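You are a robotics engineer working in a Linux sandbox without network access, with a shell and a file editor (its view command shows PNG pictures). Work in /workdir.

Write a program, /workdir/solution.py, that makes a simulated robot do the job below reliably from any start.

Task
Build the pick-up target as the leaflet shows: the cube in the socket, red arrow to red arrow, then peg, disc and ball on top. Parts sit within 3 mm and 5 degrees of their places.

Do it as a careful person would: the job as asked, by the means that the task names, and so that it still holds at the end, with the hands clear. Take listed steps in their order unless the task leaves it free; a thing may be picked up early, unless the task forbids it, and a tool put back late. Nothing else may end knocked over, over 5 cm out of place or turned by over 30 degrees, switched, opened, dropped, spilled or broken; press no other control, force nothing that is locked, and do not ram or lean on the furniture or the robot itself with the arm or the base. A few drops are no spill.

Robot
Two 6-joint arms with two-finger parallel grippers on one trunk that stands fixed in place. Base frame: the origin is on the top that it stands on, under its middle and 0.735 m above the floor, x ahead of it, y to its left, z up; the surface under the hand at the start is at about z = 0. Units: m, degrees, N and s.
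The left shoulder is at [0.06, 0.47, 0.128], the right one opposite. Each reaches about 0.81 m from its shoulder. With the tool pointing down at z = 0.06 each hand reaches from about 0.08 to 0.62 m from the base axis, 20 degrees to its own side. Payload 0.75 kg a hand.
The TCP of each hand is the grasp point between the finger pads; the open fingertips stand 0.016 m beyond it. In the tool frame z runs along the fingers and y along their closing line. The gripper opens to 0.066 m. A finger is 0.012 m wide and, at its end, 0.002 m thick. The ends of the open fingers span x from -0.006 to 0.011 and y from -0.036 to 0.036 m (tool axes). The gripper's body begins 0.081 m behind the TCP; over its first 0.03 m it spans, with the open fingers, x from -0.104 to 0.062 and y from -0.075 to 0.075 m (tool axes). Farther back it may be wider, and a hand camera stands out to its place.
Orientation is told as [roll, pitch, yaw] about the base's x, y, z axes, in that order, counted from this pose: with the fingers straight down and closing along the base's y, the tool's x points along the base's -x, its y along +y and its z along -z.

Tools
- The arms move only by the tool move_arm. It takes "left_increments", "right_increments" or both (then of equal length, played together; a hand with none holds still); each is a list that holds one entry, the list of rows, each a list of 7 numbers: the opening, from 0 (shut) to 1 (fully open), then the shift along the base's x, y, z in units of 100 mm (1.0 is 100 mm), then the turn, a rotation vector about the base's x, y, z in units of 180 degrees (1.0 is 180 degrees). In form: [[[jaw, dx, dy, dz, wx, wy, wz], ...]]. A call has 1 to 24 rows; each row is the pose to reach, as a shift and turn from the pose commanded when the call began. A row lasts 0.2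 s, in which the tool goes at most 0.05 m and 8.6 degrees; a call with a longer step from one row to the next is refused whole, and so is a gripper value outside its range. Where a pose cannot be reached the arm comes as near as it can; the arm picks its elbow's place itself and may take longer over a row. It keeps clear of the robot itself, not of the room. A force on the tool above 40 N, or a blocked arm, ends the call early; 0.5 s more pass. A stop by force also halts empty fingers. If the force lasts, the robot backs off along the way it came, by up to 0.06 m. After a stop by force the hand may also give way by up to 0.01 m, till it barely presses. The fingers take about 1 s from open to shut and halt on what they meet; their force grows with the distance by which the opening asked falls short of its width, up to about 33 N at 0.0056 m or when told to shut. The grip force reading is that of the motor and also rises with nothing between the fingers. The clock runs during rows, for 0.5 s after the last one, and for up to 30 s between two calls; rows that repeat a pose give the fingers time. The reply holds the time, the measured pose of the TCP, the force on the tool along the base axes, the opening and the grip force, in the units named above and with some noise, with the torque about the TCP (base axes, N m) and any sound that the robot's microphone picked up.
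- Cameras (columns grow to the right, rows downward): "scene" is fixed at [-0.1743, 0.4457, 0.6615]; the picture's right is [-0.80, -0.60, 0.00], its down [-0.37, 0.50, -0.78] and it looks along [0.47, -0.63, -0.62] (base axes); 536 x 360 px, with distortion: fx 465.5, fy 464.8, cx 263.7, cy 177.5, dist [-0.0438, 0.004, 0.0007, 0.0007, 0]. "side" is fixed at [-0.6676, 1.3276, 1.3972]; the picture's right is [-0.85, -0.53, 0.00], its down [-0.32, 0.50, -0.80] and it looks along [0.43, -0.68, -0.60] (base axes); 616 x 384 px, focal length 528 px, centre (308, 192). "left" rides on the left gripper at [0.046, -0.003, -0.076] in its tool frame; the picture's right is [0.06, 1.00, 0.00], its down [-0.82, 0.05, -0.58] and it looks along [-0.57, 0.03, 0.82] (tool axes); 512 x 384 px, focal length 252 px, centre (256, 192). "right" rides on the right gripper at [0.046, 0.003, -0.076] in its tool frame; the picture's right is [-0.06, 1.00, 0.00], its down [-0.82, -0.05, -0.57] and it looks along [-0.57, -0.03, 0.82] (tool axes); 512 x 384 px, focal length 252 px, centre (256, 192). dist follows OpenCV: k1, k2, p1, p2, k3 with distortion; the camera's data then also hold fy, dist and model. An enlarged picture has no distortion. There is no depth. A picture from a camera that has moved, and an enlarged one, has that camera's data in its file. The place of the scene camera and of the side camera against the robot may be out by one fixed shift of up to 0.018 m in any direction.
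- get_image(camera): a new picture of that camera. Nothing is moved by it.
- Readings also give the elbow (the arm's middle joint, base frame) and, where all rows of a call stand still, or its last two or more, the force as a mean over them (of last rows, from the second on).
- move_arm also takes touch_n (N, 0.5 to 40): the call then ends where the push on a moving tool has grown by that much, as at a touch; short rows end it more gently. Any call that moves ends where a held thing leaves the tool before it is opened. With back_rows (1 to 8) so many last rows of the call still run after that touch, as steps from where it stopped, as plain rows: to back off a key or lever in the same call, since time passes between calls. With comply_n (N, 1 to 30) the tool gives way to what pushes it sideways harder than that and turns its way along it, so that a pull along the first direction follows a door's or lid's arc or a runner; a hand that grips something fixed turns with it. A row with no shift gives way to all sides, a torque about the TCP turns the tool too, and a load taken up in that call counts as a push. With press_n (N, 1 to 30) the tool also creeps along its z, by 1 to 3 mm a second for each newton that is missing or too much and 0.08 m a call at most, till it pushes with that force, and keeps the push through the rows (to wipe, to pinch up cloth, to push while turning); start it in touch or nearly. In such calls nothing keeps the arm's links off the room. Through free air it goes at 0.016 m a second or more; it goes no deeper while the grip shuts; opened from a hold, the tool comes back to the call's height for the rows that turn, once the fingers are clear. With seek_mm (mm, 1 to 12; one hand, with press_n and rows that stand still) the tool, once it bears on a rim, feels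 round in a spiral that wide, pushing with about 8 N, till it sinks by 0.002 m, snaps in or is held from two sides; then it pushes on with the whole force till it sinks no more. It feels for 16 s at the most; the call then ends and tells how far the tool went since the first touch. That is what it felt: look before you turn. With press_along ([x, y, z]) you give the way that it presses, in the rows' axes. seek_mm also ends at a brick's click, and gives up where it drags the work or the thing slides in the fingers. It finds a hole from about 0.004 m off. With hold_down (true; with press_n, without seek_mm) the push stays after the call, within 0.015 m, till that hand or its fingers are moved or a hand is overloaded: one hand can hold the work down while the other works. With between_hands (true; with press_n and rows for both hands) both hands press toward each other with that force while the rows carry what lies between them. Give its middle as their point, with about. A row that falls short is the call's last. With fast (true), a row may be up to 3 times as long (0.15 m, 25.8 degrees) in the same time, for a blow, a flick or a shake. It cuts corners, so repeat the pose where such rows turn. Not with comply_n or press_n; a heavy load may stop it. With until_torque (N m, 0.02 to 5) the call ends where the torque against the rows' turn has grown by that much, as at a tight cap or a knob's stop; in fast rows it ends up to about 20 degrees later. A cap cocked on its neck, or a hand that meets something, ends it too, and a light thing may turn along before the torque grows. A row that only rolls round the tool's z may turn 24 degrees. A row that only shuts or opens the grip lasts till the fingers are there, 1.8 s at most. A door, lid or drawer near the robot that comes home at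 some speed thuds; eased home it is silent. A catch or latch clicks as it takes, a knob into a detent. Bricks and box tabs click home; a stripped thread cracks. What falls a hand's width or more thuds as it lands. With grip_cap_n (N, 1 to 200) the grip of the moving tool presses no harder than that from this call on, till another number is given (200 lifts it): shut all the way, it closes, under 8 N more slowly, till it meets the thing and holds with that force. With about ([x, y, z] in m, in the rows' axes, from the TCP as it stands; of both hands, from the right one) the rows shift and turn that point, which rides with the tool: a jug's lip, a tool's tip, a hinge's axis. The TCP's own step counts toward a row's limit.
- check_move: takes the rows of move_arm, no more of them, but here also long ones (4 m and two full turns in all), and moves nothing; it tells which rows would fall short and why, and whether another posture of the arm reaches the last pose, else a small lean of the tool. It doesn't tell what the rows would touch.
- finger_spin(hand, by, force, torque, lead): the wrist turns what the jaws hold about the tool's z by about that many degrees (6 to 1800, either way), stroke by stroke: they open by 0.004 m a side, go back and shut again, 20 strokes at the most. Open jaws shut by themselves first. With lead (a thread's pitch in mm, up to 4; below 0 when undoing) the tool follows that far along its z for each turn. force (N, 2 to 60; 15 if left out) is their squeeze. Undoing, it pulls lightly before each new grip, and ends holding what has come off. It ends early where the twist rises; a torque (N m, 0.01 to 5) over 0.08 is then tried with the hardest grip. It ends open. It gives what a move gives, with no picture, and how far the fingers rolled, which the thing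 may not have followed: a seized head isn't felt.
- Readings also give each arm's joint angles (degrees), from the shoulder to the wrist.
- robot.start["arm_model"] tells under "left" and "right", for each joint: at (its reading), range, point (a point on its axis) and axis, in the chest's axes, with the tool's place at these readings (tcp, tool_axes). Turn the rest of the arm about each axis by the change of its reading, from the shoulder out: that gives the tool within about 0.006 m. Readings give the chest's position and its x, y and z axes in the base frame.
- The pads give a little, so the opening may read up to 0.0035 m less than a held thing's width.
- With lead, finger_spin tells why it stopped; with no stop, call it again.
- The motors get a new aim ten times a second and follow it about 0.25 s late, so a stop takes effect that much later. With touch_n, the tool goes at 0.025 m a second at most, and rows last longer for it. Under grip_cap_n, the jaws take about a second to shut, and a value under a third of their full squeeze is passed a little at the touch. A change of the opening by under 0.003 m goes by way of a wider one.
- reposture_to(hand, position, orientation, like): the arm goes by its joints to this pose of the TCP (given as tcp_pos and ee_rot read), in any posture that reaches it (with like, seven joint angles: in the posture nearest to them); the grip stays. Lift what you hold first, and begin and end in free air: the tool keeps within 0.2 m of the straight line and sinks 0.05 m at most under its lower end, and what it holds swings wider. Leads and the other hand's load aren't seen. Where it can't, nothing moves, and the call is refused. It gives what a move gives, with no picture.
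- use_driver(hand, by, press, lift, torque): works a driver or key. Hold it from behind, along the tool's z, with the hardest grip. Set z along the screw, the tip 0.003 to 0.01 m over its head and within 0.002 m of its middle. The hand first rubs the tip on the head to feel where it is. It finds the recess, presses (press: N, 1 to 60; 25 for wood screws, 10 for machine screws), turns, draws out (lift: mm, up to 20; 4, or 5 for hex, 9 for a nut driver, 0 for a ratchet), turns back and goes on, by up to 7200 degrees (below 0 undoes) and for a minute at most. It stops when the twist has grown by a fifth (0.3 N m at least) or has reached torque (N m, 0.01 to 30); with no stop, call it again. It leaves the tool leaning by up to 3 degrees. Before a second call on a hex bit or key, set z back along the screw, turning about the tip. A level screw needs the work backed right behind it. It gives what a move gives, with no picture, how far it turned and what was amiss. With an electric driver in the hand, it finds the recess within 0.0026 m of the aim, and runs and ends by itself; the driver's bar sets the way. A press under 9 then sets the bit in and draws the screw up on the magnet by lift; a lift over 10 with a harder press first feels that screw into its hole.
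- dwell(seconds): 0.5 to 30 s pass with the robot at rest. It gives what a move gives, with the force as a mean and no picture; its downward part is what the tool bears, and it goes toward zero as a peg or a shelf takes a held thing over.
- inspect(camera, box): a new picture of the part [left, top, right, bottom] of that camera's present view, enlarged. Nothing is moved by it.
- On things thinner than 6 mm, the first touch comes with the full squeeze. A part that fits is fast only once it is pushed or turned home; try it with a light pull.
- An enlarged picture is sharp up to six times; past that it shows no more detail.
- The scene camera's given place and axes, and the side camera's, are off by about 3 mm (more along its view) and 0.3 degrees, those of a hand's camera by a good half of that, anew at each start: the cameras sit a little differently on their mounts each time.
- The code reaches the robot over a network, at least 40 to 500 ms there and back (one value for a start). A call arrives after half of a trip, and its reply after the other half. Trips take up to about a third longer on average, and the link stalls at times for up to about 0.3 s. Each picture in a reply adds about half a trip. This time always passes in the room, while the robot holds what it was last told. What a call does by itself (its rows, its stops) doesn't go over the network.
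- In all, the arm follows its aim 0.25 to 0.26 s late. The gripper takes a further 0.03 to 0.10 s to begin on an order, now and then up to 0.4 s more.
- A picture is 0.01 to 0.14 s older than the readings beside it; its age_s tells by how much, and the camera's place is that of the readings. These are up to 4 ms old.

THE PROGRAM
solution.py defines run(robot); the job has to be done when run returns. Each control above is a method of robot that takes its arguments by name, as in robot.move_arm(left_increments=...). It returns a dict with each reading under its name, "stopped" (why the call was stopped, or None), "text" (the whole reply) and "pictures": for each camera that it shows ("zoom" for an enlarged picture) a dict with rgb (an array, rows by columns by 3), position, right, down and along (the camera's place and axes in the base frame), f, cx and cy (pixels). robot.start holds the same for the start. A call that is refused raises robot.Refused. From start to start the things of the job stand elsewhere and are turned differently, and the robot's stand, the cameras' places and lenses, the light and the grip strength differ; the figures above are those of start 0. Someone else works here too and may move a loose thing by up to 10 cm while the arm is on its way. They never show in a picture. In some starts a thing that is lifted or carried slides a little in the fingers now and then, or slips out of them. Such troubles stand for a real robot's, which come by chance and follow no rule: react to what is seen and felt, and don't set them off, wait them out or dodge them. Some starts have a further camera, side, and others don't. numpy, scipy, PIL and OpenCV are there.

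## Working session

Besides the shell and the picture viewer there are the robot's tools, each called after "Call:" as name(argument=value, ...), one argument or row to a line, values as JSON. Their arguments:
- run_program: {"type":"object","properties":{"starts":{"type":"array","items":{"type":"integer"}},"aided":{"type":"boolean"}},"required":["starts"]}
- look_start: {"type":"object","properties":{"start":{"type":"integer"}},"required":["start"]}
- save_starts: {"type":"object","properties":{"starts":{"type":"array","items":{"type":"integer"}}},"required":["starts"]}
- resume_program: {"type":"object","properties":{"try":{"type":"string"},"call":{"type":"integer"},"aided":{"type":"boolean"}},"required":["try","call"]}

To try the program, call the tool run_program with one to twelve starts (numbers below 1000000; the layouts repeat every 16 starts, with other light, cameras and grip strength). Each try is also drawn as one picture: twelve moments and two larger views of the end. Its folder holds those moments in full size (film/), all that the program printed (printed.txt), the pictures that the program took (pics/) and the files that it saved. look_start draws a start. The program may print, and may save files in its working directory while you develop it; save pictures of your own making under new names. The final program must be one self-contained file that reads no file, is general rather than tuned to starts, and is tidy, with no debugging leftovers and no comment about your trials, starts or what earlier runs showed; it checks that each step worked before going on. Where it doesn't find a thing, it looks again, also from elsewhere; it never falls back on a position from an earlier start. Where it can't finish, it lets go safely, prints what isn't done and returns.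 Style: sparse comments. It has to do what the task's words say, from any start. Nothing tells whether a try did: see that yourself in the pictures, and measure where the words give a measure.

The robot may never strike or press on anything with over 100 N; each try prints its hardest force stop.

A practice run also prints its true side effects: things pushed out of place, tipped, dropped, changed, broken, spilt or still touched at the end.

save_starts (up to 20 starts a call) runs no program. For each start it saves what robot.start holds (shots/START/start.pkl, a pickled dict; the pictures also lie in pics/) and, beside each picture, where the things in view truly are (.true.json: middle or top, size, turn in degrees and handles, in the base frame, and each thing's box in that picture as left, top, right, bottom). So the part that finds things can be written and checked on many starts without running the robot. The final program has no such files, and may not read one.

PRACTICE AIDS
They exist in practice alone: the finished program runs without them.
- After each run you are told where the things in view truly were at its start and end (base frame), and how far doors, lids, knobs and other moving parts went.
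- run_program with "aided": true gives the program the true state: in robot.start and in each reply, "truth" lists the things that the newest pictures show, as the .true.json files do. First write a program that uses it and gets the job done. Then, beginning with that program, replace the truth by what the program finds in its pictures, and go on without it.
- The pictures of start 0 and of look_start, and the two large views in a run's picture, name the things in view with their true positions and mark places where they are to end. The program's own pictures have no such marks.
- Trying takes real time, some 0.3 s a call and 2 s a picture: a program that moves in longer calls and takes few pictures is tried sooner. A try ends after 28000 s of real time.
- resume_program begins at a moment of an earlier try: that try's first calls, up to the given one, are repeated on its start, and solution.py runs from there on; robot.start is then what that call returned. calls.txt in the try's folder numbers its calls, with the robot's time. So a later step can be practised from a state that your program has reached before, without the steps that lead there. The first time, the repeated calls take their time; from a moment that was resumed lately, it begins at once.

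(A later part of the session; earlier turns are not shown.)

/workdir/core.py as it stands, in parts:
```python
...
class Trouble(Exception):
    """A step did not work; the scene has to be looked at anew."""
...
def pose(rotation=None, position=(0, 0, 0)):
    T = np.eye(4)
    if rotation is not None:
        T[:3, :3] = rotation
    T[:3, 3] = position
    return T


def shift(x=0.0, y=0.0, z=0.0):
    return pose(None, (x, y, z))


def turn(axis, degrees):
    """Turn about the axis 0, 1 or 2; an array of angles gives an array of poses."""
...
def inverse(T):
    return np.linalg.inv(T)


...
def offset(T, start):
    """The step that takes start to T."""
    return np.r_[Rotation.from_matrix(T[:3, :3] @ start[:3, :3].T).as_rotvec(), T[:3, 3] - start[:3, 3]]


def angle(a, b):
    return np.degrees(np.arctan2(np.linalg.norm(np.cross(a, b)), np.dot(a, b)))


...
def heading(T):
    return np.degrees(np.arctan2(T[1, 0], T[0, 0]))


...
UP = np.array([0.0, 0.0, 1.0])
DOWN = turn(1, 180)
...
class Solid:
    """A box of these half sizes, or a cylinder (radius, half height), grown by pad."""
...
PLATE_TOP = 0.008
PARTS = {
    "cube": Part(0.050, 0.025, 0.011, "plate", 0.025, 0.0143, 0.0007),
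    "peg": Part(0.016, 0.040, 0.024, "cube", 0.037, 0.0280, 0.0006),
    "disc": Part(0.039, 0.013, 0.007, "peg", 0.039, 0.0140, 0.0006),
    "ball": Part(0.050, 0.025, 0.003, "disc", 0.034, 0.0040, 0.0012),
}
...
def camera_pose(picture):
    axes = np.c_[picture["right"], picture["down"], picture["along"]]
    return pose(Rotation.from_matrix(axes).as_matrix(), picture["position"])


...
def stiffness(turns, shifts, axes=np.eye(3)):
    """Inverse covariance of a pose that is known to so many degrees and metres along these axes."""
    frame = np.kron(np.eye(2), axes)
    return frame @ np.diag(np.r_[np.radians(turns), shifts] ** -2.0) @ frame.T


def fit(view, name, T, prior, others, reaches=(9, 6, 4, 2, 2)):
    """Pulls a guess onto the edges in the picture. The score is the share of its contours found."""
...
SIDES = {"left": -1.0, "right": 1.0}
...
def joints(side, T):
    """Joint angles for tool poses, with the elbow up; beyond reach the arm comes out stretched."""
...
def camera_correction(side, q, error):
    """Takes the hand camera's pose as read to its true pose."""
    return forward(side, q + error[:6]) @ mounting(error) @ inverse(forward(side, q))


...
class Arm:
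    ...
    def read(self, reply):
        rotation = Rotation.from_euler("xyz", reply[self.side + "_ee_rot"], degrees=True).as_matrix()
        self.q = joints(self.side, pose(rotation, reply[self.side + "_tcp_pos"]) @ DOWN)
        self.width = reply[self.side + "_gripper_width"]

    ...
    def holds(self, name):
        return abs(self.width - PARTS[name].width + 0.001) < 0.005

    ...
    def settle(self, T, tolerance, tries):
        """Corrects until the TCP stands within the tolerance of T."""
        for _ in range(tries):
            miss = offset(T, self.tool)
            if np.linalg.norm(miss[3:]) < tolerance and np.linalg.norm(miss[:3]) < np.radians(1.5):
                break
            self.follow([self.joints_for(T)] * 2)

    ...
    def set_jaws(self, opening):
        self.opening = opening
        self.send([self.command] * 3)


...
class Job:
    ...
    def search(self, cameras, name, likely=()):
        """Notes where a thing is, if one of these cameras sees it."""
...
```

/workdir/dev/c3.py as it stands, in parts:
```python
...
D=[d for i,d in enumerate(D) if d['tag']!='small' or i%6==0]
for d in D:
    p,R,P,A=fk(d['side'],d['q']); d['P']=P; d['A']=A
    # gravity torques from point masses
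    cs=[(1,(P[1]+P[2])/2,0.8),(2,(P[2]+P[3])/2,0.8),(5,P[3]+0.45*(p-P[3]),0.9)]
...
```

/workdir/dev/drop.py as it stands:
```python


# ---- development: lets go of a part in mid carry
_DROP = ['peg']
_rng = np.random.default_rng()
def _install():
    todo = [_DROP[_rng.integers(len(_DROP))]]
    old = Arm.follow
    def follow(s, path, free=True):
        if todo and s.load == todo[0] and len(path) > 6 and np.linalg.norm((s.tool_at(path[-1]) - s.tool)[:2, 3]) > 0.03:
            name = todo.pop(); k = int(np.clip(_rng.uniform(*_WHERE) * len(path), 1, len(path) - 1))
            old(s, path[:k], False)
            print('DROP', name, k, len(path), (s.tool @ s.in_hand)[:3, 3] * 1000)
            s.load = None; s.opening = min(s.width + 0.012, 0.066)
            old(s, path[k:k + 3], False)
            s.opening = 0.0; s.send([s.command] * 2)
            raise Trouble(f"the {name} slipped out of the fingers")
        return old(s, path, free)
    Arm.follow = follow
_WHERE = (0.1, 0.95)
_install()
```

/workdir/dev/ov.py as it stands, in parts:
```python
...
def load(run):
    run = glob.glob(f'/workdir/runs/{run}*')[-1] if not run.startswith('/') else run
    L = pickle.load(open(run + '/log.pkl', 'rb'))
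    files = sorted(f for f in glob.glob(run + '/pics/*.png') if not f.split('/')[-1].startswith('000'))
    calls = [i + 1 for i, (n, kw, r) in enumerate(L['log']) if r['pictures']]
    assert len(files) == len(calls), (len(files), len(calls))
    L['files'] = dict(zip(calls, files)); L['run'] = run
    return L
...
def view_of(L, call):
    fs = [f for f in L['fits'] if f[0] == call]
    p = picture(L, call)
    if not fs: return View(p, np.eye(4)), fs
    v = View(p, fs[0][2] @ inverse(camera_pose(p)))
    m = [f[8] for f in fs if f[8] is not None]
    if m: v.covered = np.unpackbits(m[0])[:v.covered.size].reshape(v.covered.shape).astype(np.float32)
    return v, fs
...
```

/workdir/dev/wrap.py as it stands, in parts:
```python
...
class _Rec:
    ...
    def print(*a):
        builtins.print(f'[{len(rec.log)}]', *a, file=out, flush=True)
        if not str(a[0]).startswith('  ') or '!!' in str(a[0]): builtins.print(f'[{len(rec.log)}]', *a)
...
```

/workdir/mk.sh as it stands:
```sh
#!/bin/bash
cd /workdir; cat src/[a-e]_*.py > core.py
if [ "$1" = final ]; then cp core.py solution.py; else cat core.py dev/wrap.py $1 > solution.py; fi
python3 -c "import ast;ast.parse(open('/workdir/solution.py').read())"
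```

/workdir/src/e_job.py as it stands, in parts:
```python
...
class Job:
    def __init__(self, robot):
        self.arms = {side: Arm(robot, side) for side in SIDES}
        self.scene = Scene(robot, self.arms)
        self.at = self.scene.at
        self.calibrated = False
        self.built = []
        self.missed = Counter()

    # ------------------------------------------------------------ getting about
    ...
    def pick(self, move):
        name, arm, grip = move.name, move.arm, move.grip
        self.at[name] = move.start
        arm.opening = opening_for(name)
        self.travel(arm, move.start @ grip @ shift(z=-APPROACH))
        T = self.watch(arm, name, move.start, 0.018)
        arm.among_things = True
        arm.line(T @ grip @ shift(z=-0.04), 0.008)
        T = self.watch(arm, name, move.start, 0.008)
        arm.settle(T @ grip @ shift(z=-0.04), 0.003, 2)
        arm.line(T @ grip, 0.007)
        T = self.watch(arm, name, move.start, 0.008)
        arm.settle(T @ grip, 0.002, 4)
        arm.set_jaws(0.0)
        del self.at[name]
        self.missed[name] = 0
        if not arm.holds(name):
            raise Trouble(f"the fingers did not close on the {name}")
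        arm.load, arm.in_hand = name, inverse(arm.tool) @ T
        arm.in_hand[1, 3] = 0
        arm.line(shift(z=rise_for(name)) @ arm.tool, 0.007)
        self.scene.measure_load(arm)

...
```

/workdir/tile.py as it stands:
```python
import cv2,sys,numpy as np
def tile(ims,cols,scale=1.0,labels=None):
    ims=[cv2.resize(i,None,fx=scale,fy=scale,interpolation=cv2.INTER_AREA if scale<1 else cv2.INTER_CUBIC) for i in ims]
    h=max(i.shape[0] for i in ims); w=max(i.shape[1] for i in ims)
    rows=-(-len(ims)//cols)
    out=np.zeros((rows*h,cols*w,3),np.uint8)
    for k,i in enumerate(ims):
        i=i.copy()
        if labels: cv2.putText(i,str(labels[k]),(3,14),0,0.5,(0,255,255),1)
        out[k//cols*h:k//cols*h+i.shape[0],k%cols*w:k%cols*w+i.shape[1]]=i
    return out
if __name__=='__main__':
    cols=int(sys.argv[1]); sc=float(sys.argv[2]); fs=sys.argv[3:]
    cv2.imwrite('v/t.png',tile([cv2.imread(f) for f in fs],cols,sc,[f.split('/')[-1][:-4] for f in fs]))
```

```bash
cd /workdir && awk -F'[][]' '$2>=109 && $2<=230' runs/020_start69/detail.txt | grep -E "peg" | cut -c1-150 | head -40; python3 dev/ov.py 020_start69 135 139 153 157 190 194 2>&1 | tail -3
```

```text
[109] The peg slipped out of the fingers; looking again
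[117]   spot scene peg (False,) 0.95 seen 1.00 marks - [ 208.6  -136.55    8.05] tilt 89.8 hd -3.6 | true [ 206. -134.    8.] tilt 90 yaw 91.0
[118] No way is found to take the peg; looking again
[124]   spot scene peg (False,) 0.94 seen 1.00 marks - [ 208.74 -136.67    7.87] tilt 89.8 hd -4.8 | true [ 206. -134.    8.] tilt 90 yaw 91.0
[125] No way is found to take the peg; looking again
[132]   spot left peg (False,) 0.92 seen 0.89 marks - [ 206.46 -137.09    9.19] tilt 90.4 hd -140.4 | true [ 206. -134.    8.] tilt 90 yaw 91.0
[133] plan peg right cost 12.9 tilt 15 to [ 110.   -271.67    8.  ] tilt 90.0 hd 60.0
[136]   track right peg 0.98 seen 0.84 marks - [ 206.45 -136.84   11.56] tilt 89.8 hd -165.4 | true [ 206. -134.    8.] tilt 90 yaw 91.0
[138]   track right peg 0.98 seen 0.83 marks - [ 206.6  -136.78   11.42] tilt 89.7 hd -169.7 | true [ 206. -134.    8.] tilt 90 yaw 91.0
[140]   track right peg 0.97 seen 0.79 marks - [ 206.4  -136.79   11.26] tilt 89.9 hd 120.6 | true [ 206. -134.    8.] tilt 90 yaw 91.0
[142] The peg slipped out of the fingers; looking again
[150]   spot scene peg (False,) 0.87 seen 1.00 marks - [ 208.09 -133.1     8.67] tilt 90.0 hd 10.7 | true [ 206. -131.    8.] tilt 90 yaw 91.0
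[151] plan peg right cost 13.3 tilt 15 to [ 110.   -271.67    8.  ] tilt 90.0 hd 60.0
[153]   track right peg 0.98 seen 0.85 marks - [ 206.74 -133.83   11.45] tilt 90.0 hd -71.3 | true [ 206. -131.    8.] tilt 90 yaw 91.0
[155]   track right peg 0.98 seen 0.83 marks - [ 206.57 -133.81   11.22] tilt 90.0 hd -91.7 | true [ 206. -131.    8.] tilt 90 yaw 91.0
[157]   track right peg 0.98 seen 0.80 marks - [ 206.7  -133.64   11.14] tilt 90.1 hd 21.6 | true [ 206. -131.    8.] tilt 90 yaw 91.0
[160] The fingers did not close on the peg; looking again
[168]   spot scene peg (False,) 0.85 seen 0.65 marks - [ 209.18 -130.44    8.09] tilt 89.9 hd 11.8 | true [ 206. -128.    8.] tilt 90 yaw 90.0
[169] No way is found to take the peg; looking again
[175]   spot scene peg (False,) 0.87 seen 0.68 marks - [ 209.68 -130.84    7.49] tilt 90.0 hd 36.5 | true [ 206. -128.    8.] tilt 90 yaw 90.0
[176] No way is found to take the peg; looking again
[184]   spot left peg (False,) 0.54 seen 0.66 marks - [ 192.21 -133.8     6.8 ] tilt 89.9 hd -5.8 | true [ 206. -128.    8.] tilt 90 yaw 90.0
[187]   spot left peg (True,) 0.95 seen 0.58 marks - [ 207.1  -130.14    9.88] tilt 90.2 hd -96.6 | true [ 206. -128.    8.] tilt 90 yaw 90.0
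[188] plan peg right cost 10.5 tilt 0 to [ 110.   -271.67    8.  ] tilt 90.0 hd 60.0
[191]   track right peg 0.94 seen 0.81 marks - [ 203.69 -129.22   20.44] tilt 90.3 hd -24.9 | true [ 206. -128.    8.] tilt 90 yaw 90.0
[193]   track right peg 0.92 seen 0.83 marks - [ 203.82 -129.34   19.05] tilt 90.5 hd 6.6 | true [ 206. -128.    8.] tilt 90 yaw 90.0
[195]   track right peg 0.95 seen 0.79 marks - [ 204.61 -129.46   16.36] tilt 91.6 hd 5.4 | true [ 206. -128.    8.] tilt 90 yaw 90.0
[197] The fingers did not close on the peg; looking again
[205]   spot scene peg (False,) 0.88 seen 0.65 marks - [ 209.17 -130.35    8.26] tilt 89.9 hd 7.5 | true [ 206. -128.    8.] tilt 90 yaw 90.0
[206] No way is found to take the peg; looking again
[212]   spot scene peg (False,) 0.90 seen 0.65 marks - [ 209.06 -130.27    8.37] tilt 89.9 hd 6.6 | true [ 206. -128.    8.] tilt 90 yaw 90.0
[213] No way is found to take the peg; looking again
[220]   spot left peg (False,) 0.93 seen 0.58 marks - [ 207.28 -130.59    9.55] tilt 90.0 hd -7.5 | true [ 206. -128.    8.] tilt 90 yaw 90.0
[221] plan peg right cost 12.6 tilt 15 to [ 110.   -271.67    8.  ] tilt 90.0 hd 60.0
[224]   track right peg 0.95 seen 0.81 marks - [ 205.19 -132.06   17.08] tilt 90.0 hd -66.4 | true [ 206. -128.    8.] tilt 90 yaw 90.0
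[226]   track right peg 0.94 seen 0.83 marks - [ 205.01 -131.72   15.9 ] tilt 90.1 hd 35.8 | true [ 206. -128.    8.] tilt 90 yaw 90.0
[228]   track right peg 0.96 seen 0.80 marks - [ 205.13 -131.31   14.25] tilt 90.5 hd -10.0 | true [ 206. -128.    8.] tilt 90 yaw 90.0
[229] The fingers did not close on the peg; looking again
    p = dict(list(L['log'][call - 1][2]['pictures'].values())[0])
             ~~~~~~~~~~~~~~~~~~~~~~~~~~~~~~~~~~~~~~~~~~~~~~~~^^^
IndexError: list index out of range
```

```bash
cd /workdir && python3 - <<'E'
p='src/e_job.py'; s=open(p).read()
s=s.replace("""        self.missed = Counter()
""","""        self.missed, self.empty_grips = Counter(), Counter()
""")
s=s.replace("""        arm.settle(T @ grip, 0.002, 4)
        arm.set_jaws(0.0)
        del self.at[name]
        self.missed[name] = 0
        if not arm.holds(name):
            raise Trouble(f"the fingers did not close on the {name}")
""","""        arm.settle(shift(z=-0.003 * min(self.empty_grips[name], 2)) @ T @ grip, 0.002, 4)
        arm.set_jaws(0.0)
        del self.at[name]
        self.missed[name] = 0
        if not arm.holds(name):
            self.empty_grips[name] += 1
            raise Trouble(f"the fingers did not close on the {name}")
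        self.empty_grips[name] = 0
""")
open(p,'w').write(s)
E
for d in runs/01[5-9]* runs/020*; do ls $d/pics | grep -q 000_side || echo -n "$(basename $d) "; done; echo; sed -i "s/^_DROP = .*/_DROP = ['ball']/; s/^_WHERE = .*/_WHERE = (0.05, 0.95)/" dev/drop.py; ./mk.sh dev/drop.py; du -sh runs; df -h . | tail -1
```

```text
3.6G	runs
/dev/vda        252G  5.0G   77G   7% /
```

Call:
run_program(
  starts=[70,71,72,73,74,75],
  aided=true,
)

```text
start 70: the program ran to its end; ended at 224 s after 199 calls; force stops 0; side effects: none; picture: runs/021_start70/film.png
truly, at the start (base frame, m): drilled cube middle [0.274, 0.252, 0.025], turned 66.0 degrees; round peg middle [0.205, -0.262, 0.048], turned 90.0 degrees; cup disc middle [0.272, -0.206, 0.013], turned -20.0 degrees; hard ball middle [0.173, -0.188, 0.025], turned 11.0 degrees; leaflet middle [0.441, -0.181, 0.133], turned -92.0 degrees; tennis ball middle [0.515, -0.5, 0.033], turned -90.0 degrees; clipboard middle [0.315, -0.62, 0.009], turned -93.0 degrees
truly, at the end (base frame, m): drilled cube middle [0.195, -0.1, 0.033], turned -90.0 degrees; round peg middle [0.195, -0.1, 0.07], turned 100.0 degrees; cup disc middle [0.195, -0.1, 0.109], turned -5.0 degrees; hard ball middle [0.195, -0.1, 0.143], turned 25.0 degrees; camera middle [0.485, 0.4, 0.044], turned -65.0 degrees; tennis ball middle [0.515, -0.5, 0.033], turned -90.0 degrees; clipboard middle [0.315, -0.62, 0.009], turned -93.0 degrees; leaflet middle [0.441, -0.181, 0.133], turned -92.0 degrees
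[53] plan cube left cost 0.5 tilt 8 
[87] plan peg right cost 0.0 tilt 8 
[121] plan disc right cost 0.0 tilt 8 
[153] plan ball right cost 0.6 tilt 10 
[164] DROP ball 7 37 [ 155.79 -219.22   71.48]
[166] The ball slipped out of the fingers; looking again
[172] plan ball right cost 0.3 tilt 8 
[199] Cube, peg, disc and ball sit in their places.
[199] cpu 16 sim 224.1

start 71: the program ran to its end; ended at 279 s after 200 calls; force stops 0; side effects: none; picture: runs/021_start71/film.png
truly, at the start (base frame, m): drilled cube middle [0.078, 0.188, 0.025], turned 66.0 degrees; round peg middle [0.205, -0.112, 0.048], turned 90.0 degrees; cup disc middle [0.202, 0.285, 0.013], turned -112.0 degrees; hard ball middle [0.119, -0.091, 0.025], turned 137.0 degrees; leaflet middle [0.417, 0.147, 0.133], turned -85.0 degrees; camera middle [0.485, 0.55, 0.044], turned -65.0 degrees
truly, at the end (base frame, m): drilled cube middle [0.195, 0.05, 0.033], turned -90.0 degrees; round peg middle [0.195, 0.05, 0.07], turned 102.0 degrees; cup disc middle [0.195, 0.05, 0.109], turned -138.0 degrees; hard ball middle [0.195, 0.05, 0.143], turned 91.0 degrees; clipboard middle [0.315, -0.47, 0.009], turned -93.0 degrees; camera middle [0.485, 0.55, 0.044], turned -65.0 degrees; tennis ball middle [0.515, -0.35, 0.033], turned -90.0 degrees; leaflet middle [0.417, 0.147, 0.133], turned -85.0 degrees
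[54] plan cube left cost 0.5 tilt 8 
[87] plan peg right cost 0.0 tilt 8 
[118] plan disc left cost 0.0 tilt 8 
[150] plan ball left cost 0.3 tilt 8 
[164] DROP ball 10 23 [114.01 -45.51 168.22]
[165]    !! None ['heard: thud']
[166] The ball slipped out of the fingers; looking again
[172] plan ball left cost 0.4 tilt 10 
[200] Cube, peg, disc and ball sit in their places.
[200] cpu 15 sim 278.2

start 72: the program ran to its end; ended at 297 s after 211 calls; force stops 0; side effects: none; picture: runs/021_start72/film.png
truly, at the start (base frame, m): drilled cube middle [0.162, 0.189, 0.025], turned 94.0 degrees; round peg middle [0.255, -0.212, 0.048], turned 90.0 degrees; cup disc middle [0.247, 0.195, 0.013], turned -7.0 degrees; hard ball middle [0.318, -0.159, 0.025], turned 150.0 degrees; leaflet middle [0.48, -0.076, 0.133], turned -93.0 degrees; camera middle [0.535, 0.45, 0.044], turned -65.0 degrees; tennis ball middle [0.565, -0.45, 0.033], turned -90.0 degrees
truly, at the end (base frame, m): drilled cube middle [0.245, -0.05, 0.033], turned -90.0 degrees; round peg middle [0.245, -0.05, 0.07], turned 96.0 degrees; cup disc middle [0.245, -0.051, 0.109], turned -28.0 degrees; hard ball middle [0.245, -0.051, 0.143], turned 153.0 degrees; clipboard middle [0.365, -0.57, 0.009], turned -93.0 degrees; camera middle [0.535, 0.45, 0.044], turned -65.0 degrees; tennis ball middle [0.565, -0.45, 0.033], turned -90.0 degrees; leaflet middle [0.48, -0.076, 0.133], turned -93.0 degrees
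[53] plan cube left cost 0.5 tilt 8 
[58] The cube is not where it was; looking again
[64] plan cube left cost 0.6 tilt 8 
[99] plan peg right cost 0.0 tilt 8 
[133] plan disc left cost 0.2 tilt 8 
[166] plan ball right cost 0.2 tilt 0 
[176] DROP ball 17 24 [ 280.57 -106.74  178.7 ]
[177]    !! None ['heard: thud']
[178] The ball slipped out of the fingers; looking again
[184] plan ball right cost 0.8 tilt 22 
[211] Cube, peg, disc and ball sit in their places.
[211] cpu 17 sim 296.1

start 73: the program ran to its end; ended at 1653 s after 1227 calls; force stops 0; side effects: tg ball on the floor; picture: runs/021_start73/film.png
truly, at the start (base frame, m): drilled cube middle [0.181, 0.118, 0.025], turned -147.0 degrees; round peg middle [0.305, -0.162, 0.048], turned 90.0 degrees; cup disc middle [0.326, 0.129, 0.013], turned 110.0 degrees; hard ball middle [0.314, -0.103, 0.025], turned -17.0 degrees; leaflet middle [0.55, 0.007, 0.133], turned -89.0 degrees; tennis ball middle [0.615, -0.4, 0.033], turned -90.0 degrees; clipboard middle [0.415, -0.52, 0.009], turned -93.0 degrees
truly, at the end (base frame, m): drilled cube middle [0.295, 0.0, 0.033], turned -90.0 degrees; round peg middle [0.295, -0.001, 0.07], turned 95.0 degrees; cup disc middle [0.295, -0.001, 0.109], turned 97.0 degrees; clipboard middle [0.415, -0.52, 0.009], turned -93.0 degrees; camera middle [0.585, 0.5, 0.044], turned -65.0 degrees; tennis ball middle [0.615, -0.4, 0.033], turned -90.0 degrees
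[56] plan cube left cost 0.2 tilt 8 
[75] lower cube [-0.22  0.67  0.32] [-4.7  8.3  8.8]
[95] plan peg right cost 0.0 tilt 8 
[130] plan disc left cost 0.0 tilt 8 
[161] plan ball right cost 0.3 tilt 0 
[171] DROP ball 12 21 [313.56 -89.72 179.23]
[172]    !! None ['heard: thud']
[173]    !! None ['heard: thud, thud, thud']
[173] The ball slipped out of the fingers; looking again
[229] The ball is nowhere to be seen; looking again
[284] The ball is nowhere to be seen; looking again
[331] The ball is nowhere to be seen; looking again
[386] The ball is nowhere to be seen; looking again
[441] The ball is nowhere to be seen; looking again
[488] The ball is nowhere to be seen; looking again
[543] The ball is nowhere to be seen; looking again
[598] The ball is nowhere to be seen; looking again
[645] The ball is nowhere to be seen; looking again
[700] The ball is nowhere to be seen; looking again
[755] The ball is nowhere to be seen; looking again
[802] The ball is nowhere to be seen; looking again
[857] The ball is nowhere to be seen; looking again
[912] The ball is nowhere to be seen; looking again
[959] The ball is nowhere to be seen; looking again
[1014] The ball is nowhere to be seen; looking again
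[1069] The ball is nowhere to be seen; looking again
[1116] The ball is nowhere to be seen; looking again
[1171] The ball is nowhere to be seen; looking again
[1226] The ball is nowhere to be seen; looking again
[1227] Not done: the ball is not in its place
[1227] cpu 49 sim 1653.1

start 74: the program ran to its end; ended at 271 s after 201 calls; force stops 0; side effects: none; picture: runs/021_start74/film.png
truly, at the start (base frame, m): drilled cube middle [0.278, 0.145, 0.025], turned 174.0 degrees; round peg middle [0.205, -0.212, 0.048], turned 90.0 degrees; cup disc middle [0.182, 0.132, 0.013], turned -136.0 degrees; hard ball middle [0.292, -0.248, 0.025], turned -149.0 degrees; leaflet middle [0.461, -0.025, 0.133], turned -89.0 degrees; tennis ball middle [0.515, -0.45, 0.033], turned -90.0 degrees; clipboard middle [0.315, -0.57, 0.009], turned -93.0 degrees; camera middle [0.485, 0.45, 0.044], turned -65.0 degrees
truly, at the end (base frame, m): drilled cube middle [0.195, -0.049, 0.033], turned -90.0 degrees; round peg middle [0.195, -0.05, 0.07], turned 105.0 degrees; cup disc middle [0.195, -0.05, 0.109], turned -139.0 degrees; hard ball middle [0.195, -0.05, 0.143], turned -122.0 degrees; camera middle [0.485, 0.45, 0.044], turned -65.0 degrees; tennis ball middle [0.515, -0.45, 0.033], turned -90.0 degrees; clipboard middle [0.315, -0.57, 0.009], turned -93.0 degrees
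[53] plan cube left cost 0.2 tilt 8 
[85] plan peg right cost 0.0 tilt 8 
[114] plan disc left cost 0.0 tilt 8 
[118] The disc is not where it was; looking again
[122] plan disc right cost 0.0 tilt 8 
[156] plan ball right cost 0.2 tilt 0 
[166] DROP ball 7 25 [ 257.8  -186.56  100.02]
[168] The ball slipped out of the fingers; looking again
[174] plan ball right cost 0.2 tilt 0 
[201] Cube, peg, disc and ball sit in their places.
[201] cpu 16 sim 270.4

start 75: the program ran to its end; ended at 260 s after 245 calls; force stops 0; side effects: none; picture: runs/021_start75/film.png
truly, at the start (base frame, m): drilled cube middle [0.337, -0.117, 0.025], turned -163.0 degrees; round peg middle [0.255, -0.262, 0.048], turned 90.0 degrees; cup disc middle [0.244, -0.006, 0.013], turned 55.0 degrees; hard ball middle [0.235, -0.418, 0.025], turned 88.0 degrees; leaflet middle [0.486, -0.112, 0.133], turned -92.0 degrees; tennis ball middle [0.565, -0.5, 0.033], turned -90.0 degrees; clipboard middle [0.365, -0.62, 0.009], turned -93.0 degrees
truly, at the end (base frame, m): drilled cube middle [0.245, -0.1, 0.033], turned -90.0 degrees; round peg middle [0.245, -0.1, 0.07], turned 116.0 degrees; cup disc middle [0.245, -0.1, 0.109], turned 51.0 degrees; hard ball middle [0.245, -0.1, 0.143], turned 152.0 degrees; tennis ball middle [0.565, -0.5, 0.033], turned -90.0 degrees; camera middle [0.535, 0.4, 0.044], turned -65.0 degrees; clipboard middle [0.365, -0.62, 0.009], turned -93.0 degrees; leaflet middle [0.486, -0.112, 0.133], turned -92.0 degrees
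[53] plan cube right cost 0.1 tilt 8 
[71] lower cube [ 0.27  1.55 -1.39] [-4.  -7.4  8.1]
[90] plan peg right cost 0.0 tilt 8 
[122] plan disc right cost 0.1 tilt 8 
[152] plan ball right cost 0.2 tilt 0 
[162] The ball is not where it was; looking again
[168] plan ball right cost 0.2 tilt 0 
[172] The ball is not where it was; looking again
[178] plan ball right cost 0.2 tilt 0 
[188] The ball is not where it was; looking again
[194] plan ball right cost 0.2 tilt 0 
[204] DROP ball 19 32 [ 259.5  -239.24  147.04]
[205]    !! None ['heard: thud']
[206] The ball slipped out of the fingers; looking again
[212] plan ball right cost 0.3 tilt 0 
[245] Cube, peg, disc and ball sit in their places.
[245] cpu 18 sim 260.3
```

```bash
cd /workdir && awk -F'[][]' '$2>=150 && $2<=245' runs/021_start75/detail.txt | grep -E "ball" | cut -c1-150 | head -40; for d in runs/*; do ls $d/pics 2>/dev/null | grep -q 000_side || echo -n "$(basename $d) "; done; echo; ls shots/*/pics 2>/dev/null | grep -c side.png; ls shots | wc -l
```

```text
[152]   track scene ball 0.88 seen 1.00 marks - [ 236.83 -436.45   25.27] tilt 0.1 hd -3.6 | true [ 235. -418.   25.] tilt 0 yaw 88.0
[152] plan ball right cost 0.2 tilt 0 
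[154]   track right ball 0.89 seen 1.00 marks - [ 222.5  -427.09   19.72] tilt 0.7 hd 1.6 | true [ 235. -418.   25.] tilt 0 yaw 88.0
[156]   track right ball 0.90 seen 1.00 marks - [ 222.55 -427.99   20.39] tilt 0.6 hd -2.4 | true [ 235. -418.   25.] tilt 0 yaw 88.0
[158]   track right ball 0.83 seen 1.00 marks - [ 222.02 -427.64   21.47] tilt 0.8 hd -1.7 | true [ 235. -418.   25.] tilt 0 yaw 88.0
[162]   spot right ball (False,) 0.87 seen 1.00 marks - [ 223.12 -427.68   19.61] tilt 0.1 hd -0.1 | true [ 235. -418.   25.] tilt 0 yaw 88.0
[162] The ball is not where it was; looking again
[165]   track scene ball 0.89 seen 1.00 marks - [ 237.24 -437.36   24.59] tilt 0.1 hd -3.4 | true [ 235. -418.   25.] tilt 0 yaw 88.0
[168]   spot scene ball (False,) 0.91 seen 1.00 marks - [ 237.28 -437.37   24.53] tilt 0.1 hd -6.1 | true [ 235. -418.   25.] tilt 0 yaw 88.0
[168] plan ball right cost 0.2 tilt 0 
[170]   track right ball 0.88 seen 1.00 marks - [ 222.31 -426.87   19.89] tilt 0.2 hd -0.9 | true [ 235. -418.   25.] tilt 0 yaw 88.0
[172]   spot right ball (False,) 0.87 seen 1.00 marks - [ 222.42 -427.06   19.87] tilt 0.0 hd 0.8 | true [ 235. -418.   25.] tilt 0 yaw 88.0
[172] The ball is not where it was; looking again
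[175]   track scene ball 0.90 seen 1.00 marks - [ 236.86 -436.49   25.25] tilt 0.1 hd 0.7 | true [ 235. -418.   25.] tilt 0 yaw 88.0
[178]   spot scene ball (False,) 0.92 seen 1.00 marks - [ 237.23 -437.27   24.59] tilt 0.1 hd -5.8 | true [ 235. -418.   25.] tilt 0 yaw 88.0
[178] plan ball right cost 0.2 tilt 0 
[180]   track right ball 0.89 seen 1.00 marks - [ 223.12 -427.17   19.85] tilt 0.6 hd 1.1 | true [ 235. -418.   25.] tilt 0 yaw 88.0
[182]   track right ball 0.90 seen 1.00 marks - [ 222.69 -427.67   20.22] tilt 0.7 hd -0.5 | true [ 235. -418.   25.] tilt 0 yaw 88.0
[184]   track right ball 0.81 seen 1.00 marks - [ 222.06 -427.47   21.8 ] tilt 0.8 hd -1.3 | true [ 235. -418.   25.] tilt 0 yaw 88.0
[188]   spot right ball (False,) 0.87 seen 1.00 marks - [ 222.88 -427.73   19.65] tilt 0.1 hd -2.6 | true [ 235. -418.   25.] tilt 0 yaw 88.0
[188] The ball is not where it was; looking again
[191]   track scene ball 0.88 seen 1.00 marks - [ 237.15 -437.16   24.73] tilt 0.0 hd -3.3 | true [ 235. -418.   25.] tilt 0 yaw 88.0
[194]   spot scene ball (False,) 0.91 seen 1.00 marks - [ 237.22 -437.19   24.64] tilt 0.0 hd -5.3 | true [ 235. -418.   25.] tilt 0 yaw 88.0
[194] plan ball right cost 0.2 tilt 0 
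[196]   track right ball 0.86 seen 1.00 marks - [ 222.67 -427.07   19.85] tilt 0.2 hd 0.8 | true [ 235. -418.   25.] tilt 0 yaw 88.0
[198]   track right ball 0.89 seen 1.00 marks - [ 222.7  -427.78   20.4 ] tilt 1.0 hd -2.2 | true [ 235. -418.   25.] tilt 0 yaw 88.0
[200]   track right ball 0.82 seen 1.00 marks - [ 222.22 -427.51   21.86] tilt 1.4 hd -3.8 | true [ 235. -418.   25.] tilt 0 yaw 88.0
[203]   load ball 0.83 w 0.0482 in [-1.01  0.43  4.72] [-4.35  0.77] [ 222.74 -426.79   55.8 ] tilt 4.1 hd 0.4 | true [ 235. -417.   60.] tilt 1 yaw 8
[204] DROP ball 19 32 [ 259.5  -239.24  147.04]
[206] The ball slipped out of the fingers; looking again
[212]   spot scene ball (False,) 0.92 seen 1.00 marks - [ 265.35 -218.77   25.38] tilt 0.1 hd -3.5 | true [ 262. -202.   25.] tilt 37 yaw 137.0
[212] plan ball right cost 0.3 tilt 0 
[214]   track right ball 0.81 seen 1.00 marks - [ 260.59 -218.55   25.23] tilt 0.5 hd 1.2 | true [ 262. -202.   25.] tilt 37 yaw 137.0
[216]   track right ball 0.78 seen 1.00 marks - [ 260.64 -218.41   26.37] tilt 0.9 hd 1.6 | true [ 262. -202.   25.] tilt 37 yaw 137.0
[218]   track right ball 0.78 seen 1.00 marks - [ 260.16 -218.19   27.12] tilt 1.3 hd -2.5 | true [ 262. -202.   25.] tilt 37 yaw 137.0
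[222]   load ball 0.72 w 0.0476 in [-0.71 -0.44  1.89] [-11.46  -0.4 ] [ 262.16 -219.12   59.04] tilt 11.7 hd -0.6 | true [ 264. -203.   58.] tilt 36 
[225]   load ball 0.74 w 0.0473 in [-0.79 -1.21  1.45] [-2.68 -0.32] [ 248.05 -117.7   178.62] tilt 3.0 hd 13.9 | true [ 244. -101.  176.] tilt 36 yaw
[230]   load ball 0.71 w 0.0473 in [-0.55 -1.16  1.62] [22.42 -0.41] [ 249.3  -118.06  157.06] tilt 22.4 hd 12.1 | true [ 245. -101.  155.] tilt 35 ya
[237]   lower ball [-0.31  0.19 -3.28] [-3.5 -5.8  3.2]
[243]   track right ball 0.82 seen 1.00 marks - [ 249.14 -116.95  145.59] tilt 1.2 hd 0.1 | true [ 245. -100.  143.] tilt 35 yaw 152.0

16
16
```

```bash
cd /workdir && cat > dev/t_cal.py <<'E'
import glob,re,sys,numpy as np
np.set_printoptions(precision=1,suppress=True,linewidth=200)
for d in sorted(glob.glob('/workdir/runs/0*')):
    if d.split('/')[-1][:3] < sys.argv[1]: continue
    try: t=open(d+'/detail.txt').read()
    except Exception: continue
    m=re.search(r'calib (.*)',t)
    if not m: continue
    a=[np.array(x.split(),float) for x in re.findall(r'\[([^\]]*)\]',m.group(1))]
    true=np.round((a[0][:2]-(45,0))/50)*50+(45,0)
    e=a[0][:2]-true
    if np.hypot(*e)>float(sys.argv[2]): print(d.split('/')[-1],e,a[1][:6],a[2][:6],a[3],a[4])
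    else: print(f'{np.hypot(*e):.0f}',end=' ')
E
python3 dev/t_cal.py 016 8; echo; awk -F'[][]' '$2<=53' runs/021_start75/detail.txt | grep -E "plate" | cut -c1-330
```

```text
2 4 016_start28 [-2.9 15.5] [-2.1 -1.2  1.6  2.   4.2  0.3] [ 0.8  1.4 -2.  -1.1  1.1 -2.3] [-3.3  2.7  9. ] [-0.3 -1.6  9. ]
6 2 016_start31 [ 5.5 10.4] [ 1.2 -0.2  0.5 -7.2  0.  -1.4] [ 0.3  0.7 -1.2  0.  -2.6  3.3] [-0.7 -2.1  3. ] [-2.2 -4.9  6.2]
2 4 5 2 3 4 3 3 3 2 3 4 017_start44 [-9.7 -0.3] [-1.  -0.   0.1  2.2  3.   1.1] [ 0.8 -0.1  0.  -1.1  2.3 -2.1] [ 0.6  1.6 -0.2] [0.2 2.1 0.5]
7 0 0 3 018_start47 [-6.6  5.7] [ 2.9 -0.5  0.7 -6.9  0.2 -0.1] [ 1.5  0.  -0.1 -0.1 -2.   4.6] [ 3.  -3.3  7.3] [-0.2  7.7  5.2]
2 4 3 2 7 0 3 5 019_start56 [-8.  -3.6] [ 1.4  0.5 -0.1 -2.1  0.2  4.5] [ 0.2  0.4 -0.3 -2.6  3.7 -1.2] [-11.3 -11.6   2.3] [-10.4 -15.3   3.5]
2 019_start58 [-4.2  7.6] [ 0.9 -0.9  1.4 -1.6 -0.2  2.6] [-0.4  1.1 -1.3  1.8  1.1 -1.6] [ 1.4 -5.9 -0.1] [-7.2 -3.8 -2.3]
4 4 4 1 7 3 1 020_start64 [-10.7  -9.5] [ 0.5  0.2 -1.   0.9  1.7 -2.6] [ 1.7 -1.1  2.3 -2.  -0.5 -0.4] [1.3 3.6 5.8] [-6.5 -1.9  8.4]
2 1 2 4 3 021_start70 [1.5 9. ] [-1.4 -1.1  1.3  1.4  3.  -4.9] [-0.8  1.3 -2.   1.9  1.2  2. ] [-0.9 -5.7  4.4] [11.5 -0.9  7.9]
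2 8 1 021_start74 [-6.8 -4.6] [ 1.6  0.3 -0.2 -1.8 -1.   3.1] [-0.3 -1.3  1.6  1.9  0.8 -1.2] [1.1 5.5 4.3] [-2.7  2.   3.3]
021_start75 [  3.6 -16.4] [ 0.6  1.4 -2.3 -0.1 -2.   2.3] [-0.7 -1.6  2.3 -2.7  0.4 -5.9] [0.3 3.  7.3] [-8.5 -2.7  8.3]

[3]   spot scene plate (False,) 0.94 seen 0.98 marks - [ 248.64 -119.99   -0.27] tilt 0.2 hd -0.4
[16]   track left plate 0.98 seen 0.85 marks 0.78/-0.67 [248.45 -93.42   4.37] tilt 1.7 hd -2.3
[18]   track left plate 0.99 seen 0.83 marks 0.83/-0.79 [ 249.21 -113.4     6.67] tilt 0.9 hd -1.1
[20]   track left plate 0.94 seen 0.85 marks 0.79/-0.68 [ 248.51 -102.47    8.55] tilt 0.3 hd -0.4
[22]   track left plate 0.99 seen 0.86 marks 0.75/-0.75 [ 249.89 -101.06    7.46] tilt 0.3 hd -0.9
[24]   track left plate 0.99 seen 0.85 marks 0.85/-0.74 [ 249.52 -100.71    8.3 ] tilt 0.0 hd -0.6
[28]   track right plate 0.99 seen 0.90 marks 0.81/-0.57 [237.82 -91.07   5.02] tilt 3.2 hd -6.1
[30]   track right plate 0.98 seen 0.90 marks 0.74/-0.79 [249.3  -97.95   7.78] tilt 2.0 hd -6.3
[32]   track right plate 0.96 seen 0.85 marks 0.79/-0.68 [247.66 -98.59   9.3 ] tilt 0.6 hd -0.8
[34]   track right plate 0.99 seen 0.79 marks 0.87/-0.79 [ 248.7  -106.5     8.67] tilt 0.4 hd -0.2
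[36]   track right plate 0.98 seen 0.82 marks 0.80/-0.79 [ 246.98 -103.27    8.15] tilt 0.1 hd -0.1
[38]   track scene plate 0.95 seen 0.94 marks 0.76/-0.65 [ 248.21 -119.35    0.67] tilt 0.4 hd -0.4
[40]   track side plate 0.95 seen 0.92 marks 0.77/-0.70 [ 257.05 -113.69   -0.28] tilt 0.2 hd 0.4
```

```bash
cd /workdir && cat > dev/cal_data.py <<'E'
import sys,glob,pickle,re; sys.path+=['/workdir','/workdir/dev']
from ov import *
N={'drilled cube':'cube','round peg':'peg','cup disc':'disc','hard ball':'ball'}
out=[]
for d in sorted(glob.glob('/workdir/runs/0*')):
    if d.split('/')[-1][:3]<'015': continue
    try: L=load(d); t=open(d+'/detail.txt').read()
    except Exception as e: print(d,e); continue
    m=re.search(r'\[(\d+)\]   calib \[([^\]]*)\]',t)
    if not m: continue
    ncal=int(m.group(1)); est=np.array(m.group(2).split(),float); true=(np.round((est[:2]-(45,0))/50)*50+(45,0))/1000
    def q_of(call,side):
        r=L['log'][call-1][2]
        if side+'_ee_rot' not in r: r=next(x[2] for x in L['log'][:call][::-1] if side+'_ee_rot' in x[2])
        R=Rotation.from_euler('xyz',r[side+'_ee_rot'],degrees=True).as_matrix()
        return joints(side,pose(R,r[side+'_tcp_pos'])@DOWN)
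    S=[];E=[];seen=None; truth={}
    best={}
    for f in L['fits']:
        if f[4] is not None and f[5]>best.get((f[0],f[1]),(0,)*6)[5]: best[f[0],f[1]]=f
    for (call,name),f in sorted(best.items()):
        cam=L['log'][call-1][1].get('camera'); r=L['log'][call-1][2]
        if name=='plate' and cam=='scene' and seen is None: seen=f[4]
        if cam not in SIDES or f[5]<0.7: continue
        p=list(r['pictures'].values())[0]; as_read=camera_pose(p)@inverse(f[2])@f[4]
        if name=='plate' and call<=ncal:
            v,_=view_of(L,call); g=fit(v,'plate',f[4],f[6],[Solid(*s) for s in f[7]],(2,))
            S.append((cam,q_of(call,cam),as_read,g.information))
        elif name in PARTS and call>ncal:
            tr={N.get(x['name']):x for x in r.get('truth') or []}.get(name)
            if tr: E.append((cam,q_of(call,cam),as_read,name,np.array(tr['centre']),tr['tilt']))
    out.append(dict(run=d.split('/')[-1],S=S,E=E,seen=seen,true=true))
pickle.dump(out,open('/workdir/dev/cal.pkl','wb')); print(len(out))
E
cat > dev/t_cal2.py <<'E'
import sys,pickle; sys.path+=['/workdir','/workdir/dev']
from core import *
np.set_printoptions(precision=2,suppress=True,linewidth=200)
D=pickle.load(open('/workdir/dev/cal.pkl','rb'))
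def solve(d,usual,floor,seenw,robust):
    S=[(s,q,T,np.linalg.cholesky(inverse(inverse(I+stiffness((5,)*3,(0.02,)*3))+inverse(stiffness(*floor)))).T) for s,q,T,I in d['S']]
    seen=d['seen']
    pl=lambda x: shift(seen[0,3]+x[0]/1000,seen[1,3]+x[1]/1000,PLATE_TOP)@turn(2,heading(seen)+x[2])
    def misses(x):
        e=dict(zip(SIDES,x[3:].reshape(2,12))); P=pl(x)
        m=np.concatenate([w@offset(camera_correction(s,q,e[s])@T,P) for s,q,T,w in S]); p=x/np.r_[seenw,seenw,0.6,usual,usual]
        soft=lambda r: np.sign(r)*np.sqrt(8*(np.sqrt(1+r*r/4)-1))
        return np.r_[soft(m),soft(p) if robust else p]
    x=least_squares(misses,np.zeros(27),max_nfev=25).x
    return pl(x),dict(zip(SIDES,x[3:].reshape(2,12)))
def score(label,*a):
    pe=[];loose=[];near=[];tilt=[];ee=[]
    for d in D[::2]:
        P,e=solve(d,*a); off=np.r_[P[:2,3]-d['true'],0]; pe.append(np.hypot(*off[:2])); lo=[];ee+=list(e.values())
        for s,q,T,n,c,t in d['E']:
            M=camera_correction(s,q,e[s])@T; err=M[:3,3]-c-off
            if np.hypot(*(c[:2]-d['true']))<0.004:
                near.append(err)
                if n=='cube' and t==0: tilt.append(angle(M[:3,2],UP))
            elif c[2]<0.05: lo.append(np.linalg.norm(err))
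        loose.append(np.percentile(lo,90))
    pe,loose,near=np.array(pe)*1e3,np.array(loose)*1e3,np.array(near)*1e3
    print(label,f'plate {pe.mean():.1f}/{pe.max():.1f} loose {loose.mean():.1f}/{loose.max():.1f} near',np.sqrt((near**2).mean(0)),f'tilt {np.mean(tilt):.2f}/{np.percentile(tilt,98):.2f}','err sd',np.std(ee,0)[:6],flush=True)
U=lambda a,b,c:np.r_[a,b,c,3,3,3,.25,.25,.25,2,2,2]
F0=((.15,.15,.1),(.0003,)*3);F1=((.25,.25,.2),(.0006,)*3);F2=((.4,.4,.3),(.001,)*3)
if __name__=='__main__':
    for label,a in [('now',(U(.5,.7,.7),F0,10,1)),('hard',(U(.5,.7,.7),F0,10,0)),('hard F1',(U(.5,.7,.7),F1,10,0)),('hard F2',(U(.5,.7,.7),F2,10,0)),
        ('tight',(U(.3,.4,.4),F0,10,0)),('tight F1',(U(.3,.4,.4),F1,10,0))][int(sys.argv[1])::2]: score(label,*a)
E
python3 dev/cal_data.py && (OMP_NUM_THREADS=1 timeout 450 python3 dev/t_cal2.py 0 & OMP_NUM_THREADS=1 timeout 450 python3 dev/t_cal2.py 1; wait)
```

```text
66
hard plate 7.2/52.0 loose 7.9/52.3 near [ 6.68 10.15  1.83] tilt 1.80/13.80 err sd [ 1.62  1.21  1.23  2.64  2.62 45.46]
now plate 4.8/37.5 loose 5.2/44.9 near [2.49 5.85 1.66] tilt 1.00/10.32 err sd [ 1.27  2.51  2.2   2.36  2.18 31.29]
hard F2 plate 6.4/34.9 loose 7.0/35.7 near [6.38 9.37 2.09] tilt 2.03/16.92 err sd [ 1.15  0.82  0.94  2.69  2.23 45.59]
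hard F1 plate 6.7/45.9 loose 7.4/45.7 near [6.6  9.65 1.91] tilt 1.90/15.26 err sd [ 1.36  1.03  1.13  2.72  2.5  45.67]
tight F1 plate 6.1/28.5 loose 6.9/32.5 near [6.39 9.44 2.23] tilt 2.03/17.71 err sd [ 0.86  0.59  0.53  2.57  1.82 45.72]
tight plate 5.8/31.2 loose 6.9/36.5 near [6.7  9.77 2.12] tilt 1.93/15.87 err sd [ 1.07  0.76  0.66  2.52  1.88 45.39]
```

```bash
cd /workdir && python3 - <<'E'
p='dev/t_cal2.py'; s=open(p).read()
s=s.replace("def solve(","""for d in D:
    d['seen']=d['seen']@turn(2,90*round((heading(d['S'][0][2])-heading(d['seen']))/90))
def solve(""",1)
open(p,'w').write(s)
E
(OMP_NUM_THREADS=1 timeout 450 python3 dev/t_cal2.py 0 & OMP_NUM_THREADS=1 timeout 450 python3 dev/t_cal2.py 1; wait)
```

```text
hard plate 3.5/11.0 loose 3.9/12.1 near [0.59 0.77 1.64] tilt 0.60/1.85 err sd [1.01 0.38 0.32 2.33 1.44 2.74]
now plate 3.7/11.0 loose 3.9/12.1 near [0.59 0.76 1.64] tilt 0.60/1.85 err sd [1.07 0.36 0.29 2.34 1.44 2.78]
hard F2 plate 4.1/10.8 loose 3.8/12.9 near [0.59 0.85 1.67] tilt 0.61/1.89 err sd [0.78 0.38 0.35 2.28 1.41 2.66]
hard F1 plate 3.7/10.8 loose 3.7/12.3 near [0.58 0.8  1.66] tilt 0.61/1.88 err sd [0.9  0.39 0.35 2.32 1.43 2.7 ]
tight F1 plate 4.3/10.8 loose 3.9/13.2 near [0.59 0.83 1.67] tilt 0.61/1.88 err sd [0.73 0.33 0.29 2.26 1.43 2.62]
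tight plate 3.7/10.8 loose 3.8/12.5 near [0.58 0.78 1.65] tilt 0.60/1.86 err sd [0.88 0.35 0.3  2.3  1.44 2.68]
```

```bash
cd /workdir && cat > dev/t_cal3.py <<'E'
from t_cal2 import *
import time
for d in D:
    if d['run'] in ('021_start75','016_start28','020_start64','021_start70','016_start31','019_start58'):
        for rb in (1,0):
            t=time.time(); P,e=solve(d,U(.5,.7,.7),F0,10,rb); print(d['run'],rb,(P[:2,3]-d['true'])*1e3,e['left'][:6],e['right'][:6],f'{time.time()-t:.1f}s')
E
cd dev && OMP_NUM_THREADS=1 python3 t_cal3.py
```

```text
016_start28 1 [-9.82 -1.78] [-0.99 -0.15  0.31  2.23  2.79  0.79] [ 0.54 -0.11 -0.01 -1.16  2.33 -2.35] 0.5s
016_start28 0 [-9.91 -1.79] [-0.98 -0.17  0.32  2.22  2.8   0.81] [ 0.55 -0.13 -0.   -1.16  2.33 -2.34] 0.5s
016_start31 1 [-0.43  3.9 ] [ 2.32  0.14  0.01 -7.13  0.13 -0.75] [ 0.6  -0.05 -0.13  0.05 -1.91  3.76] 0.6s
016_start31 0 [0.52 4.08] [ 2.18  0.2  -0.05 -7.1   0.13 -0.83] [ 0.52  0.   -0.19  0.07 -1.96  3.6 ] 0.5s
019_start58 1 [ 0.07 -0.1 ] [ 0.72  0.01  0.19 -1.67 -0.65  2.11] [-1.21  0.12 -0.09  1.73  0.99 -1.95] 0.5s
019_start58 0 [-0.19 -0.07] [ 0.75 -0.01  0.2  -1.66 -0.65  2.14] [-1.16  0.11 -0.08  1.72  0.98 -1.91] 0.5s
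020_start64 1 [-2.24  0.8 ] [-0.75 -0.52  0.08  0.99  2.   -3.  ] [ 1.34  0.34  0.15 -2.17 -0.67 -1.06] 0.5s
020_start64 0 [-1.94  0.67] [-0.77 -0.51  0.06  0.99  1.98 -3.05] [ 1.29  0.33  0.16 -2.16 -0.67 -1.08] 0.5s
021_start70 1 [-3.91 -0.15] [-0.75 -0.35  0.27  1.48  2.5  -4.45] [-0.61 -0.32 -0.    2.01  1.06  2.29] 0.5s
021_start70 0 [-4.08 -0.13] [-0.73 -0.36  0.28  1.48  2.5  -4.43] [-0.58 -0.33  0.01  2.02  1.06  2.32] 0.5s
021_start75 1 [ 2.06 -3.2 ] [ 0.29  0.08 -0.44  0.02 -1.18  2.48] [ 0.37  0.11  0.13 -2.68  0.56 -5.42] 0.6s
021_start75 0 [ 2.04 -3.24] [ 0.29  0.08 -0.44  0.02 -1.19  2.46] [ 0.37  0.07  0.14 -2.68  0.58 -5.39] 0.6s
```

```bash
cd /workdir && sed -i 's/for d in D\[::2\]/for d in D/' dev/t_cal2.py && cat > dev/t_cal4.py <<'E'
from t_cal2 import *
V=lambda *a:np.r_[a,.25,.25,.25,2,2,2]
for label,a in [('now',(U(.5,.7,.7),F0,10,0)),('1 .4 .4',(V(1,.4,.4,3,2,3),F0,10,0)),('1 .4 .4 s6',(V(1,.4,.4,3,2,3),F0,6,0)),('1 .3 .3 s8',(V(1,.3,.3,3,2,3),F0,8,0)),('1.5 .5 .5 s8',(V(1.5,.5,.5,3,2,3),F0,8,0)),('.8 .4 .4 s8',(V(.8,.4,.4,3,2,3),F0,8,0))][int(sys.argv[1])::2]: score(label,*a)
E
cd dev; (OMP_NUM_THREADS=1 timeout 500 python3 t_cal4.py 0 & OMP_NUM_THREADS=1 timeout 500 python3 t_cal4.py 1; wait)
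```

```text
1 .4 .4 plate 3.7/10.8 loose 3.8/12.1 near [0.6  0.75 1.6 ] tilt 0.56/1.36 err sd [1.09 0.25 0.19 2.36 1.44 2.94]
now plate 3.4/11.0 loose 3.7/12.1 near [0.59 0.76 1.6 ] tilt 0.56/1.36 err sd [0.97 0.35 0.3  2.35 1.45 2.88]
1 .3 .3 s8 plate 3.7/10.6 loose 3.9/12.1 near [0.6  0.75 1.6 ] tilt 0.56/1.36 err sd [1.1  0.21 0.16 2.36 1.44 2.95]
1 .4 .4 s6 plate 3.6/10.7 loose 3.9/12.0 near [0.6  0.75 1.6 ] tilt 0.56/1.36 err sd [1.09 0.25 0.2  2.36 1.44 2.94]
.8 .4 .4 s8 plate 3.6/10.7 loose 3.8/12.1 near [0.6  0.75 1.6 ] tilt 0.56/1.36 err sd [1.07 0.26 0.2  2.36 1.44 2.93]
1.5 .5 .5 s8 plate 3.7/10.8 loose 3.9/11.9 near [0.6  0.74 1.6 ] tilt 0.56/1.36 err sd [1.1  0.28 0.22 2.37 1.44 2.95]
```

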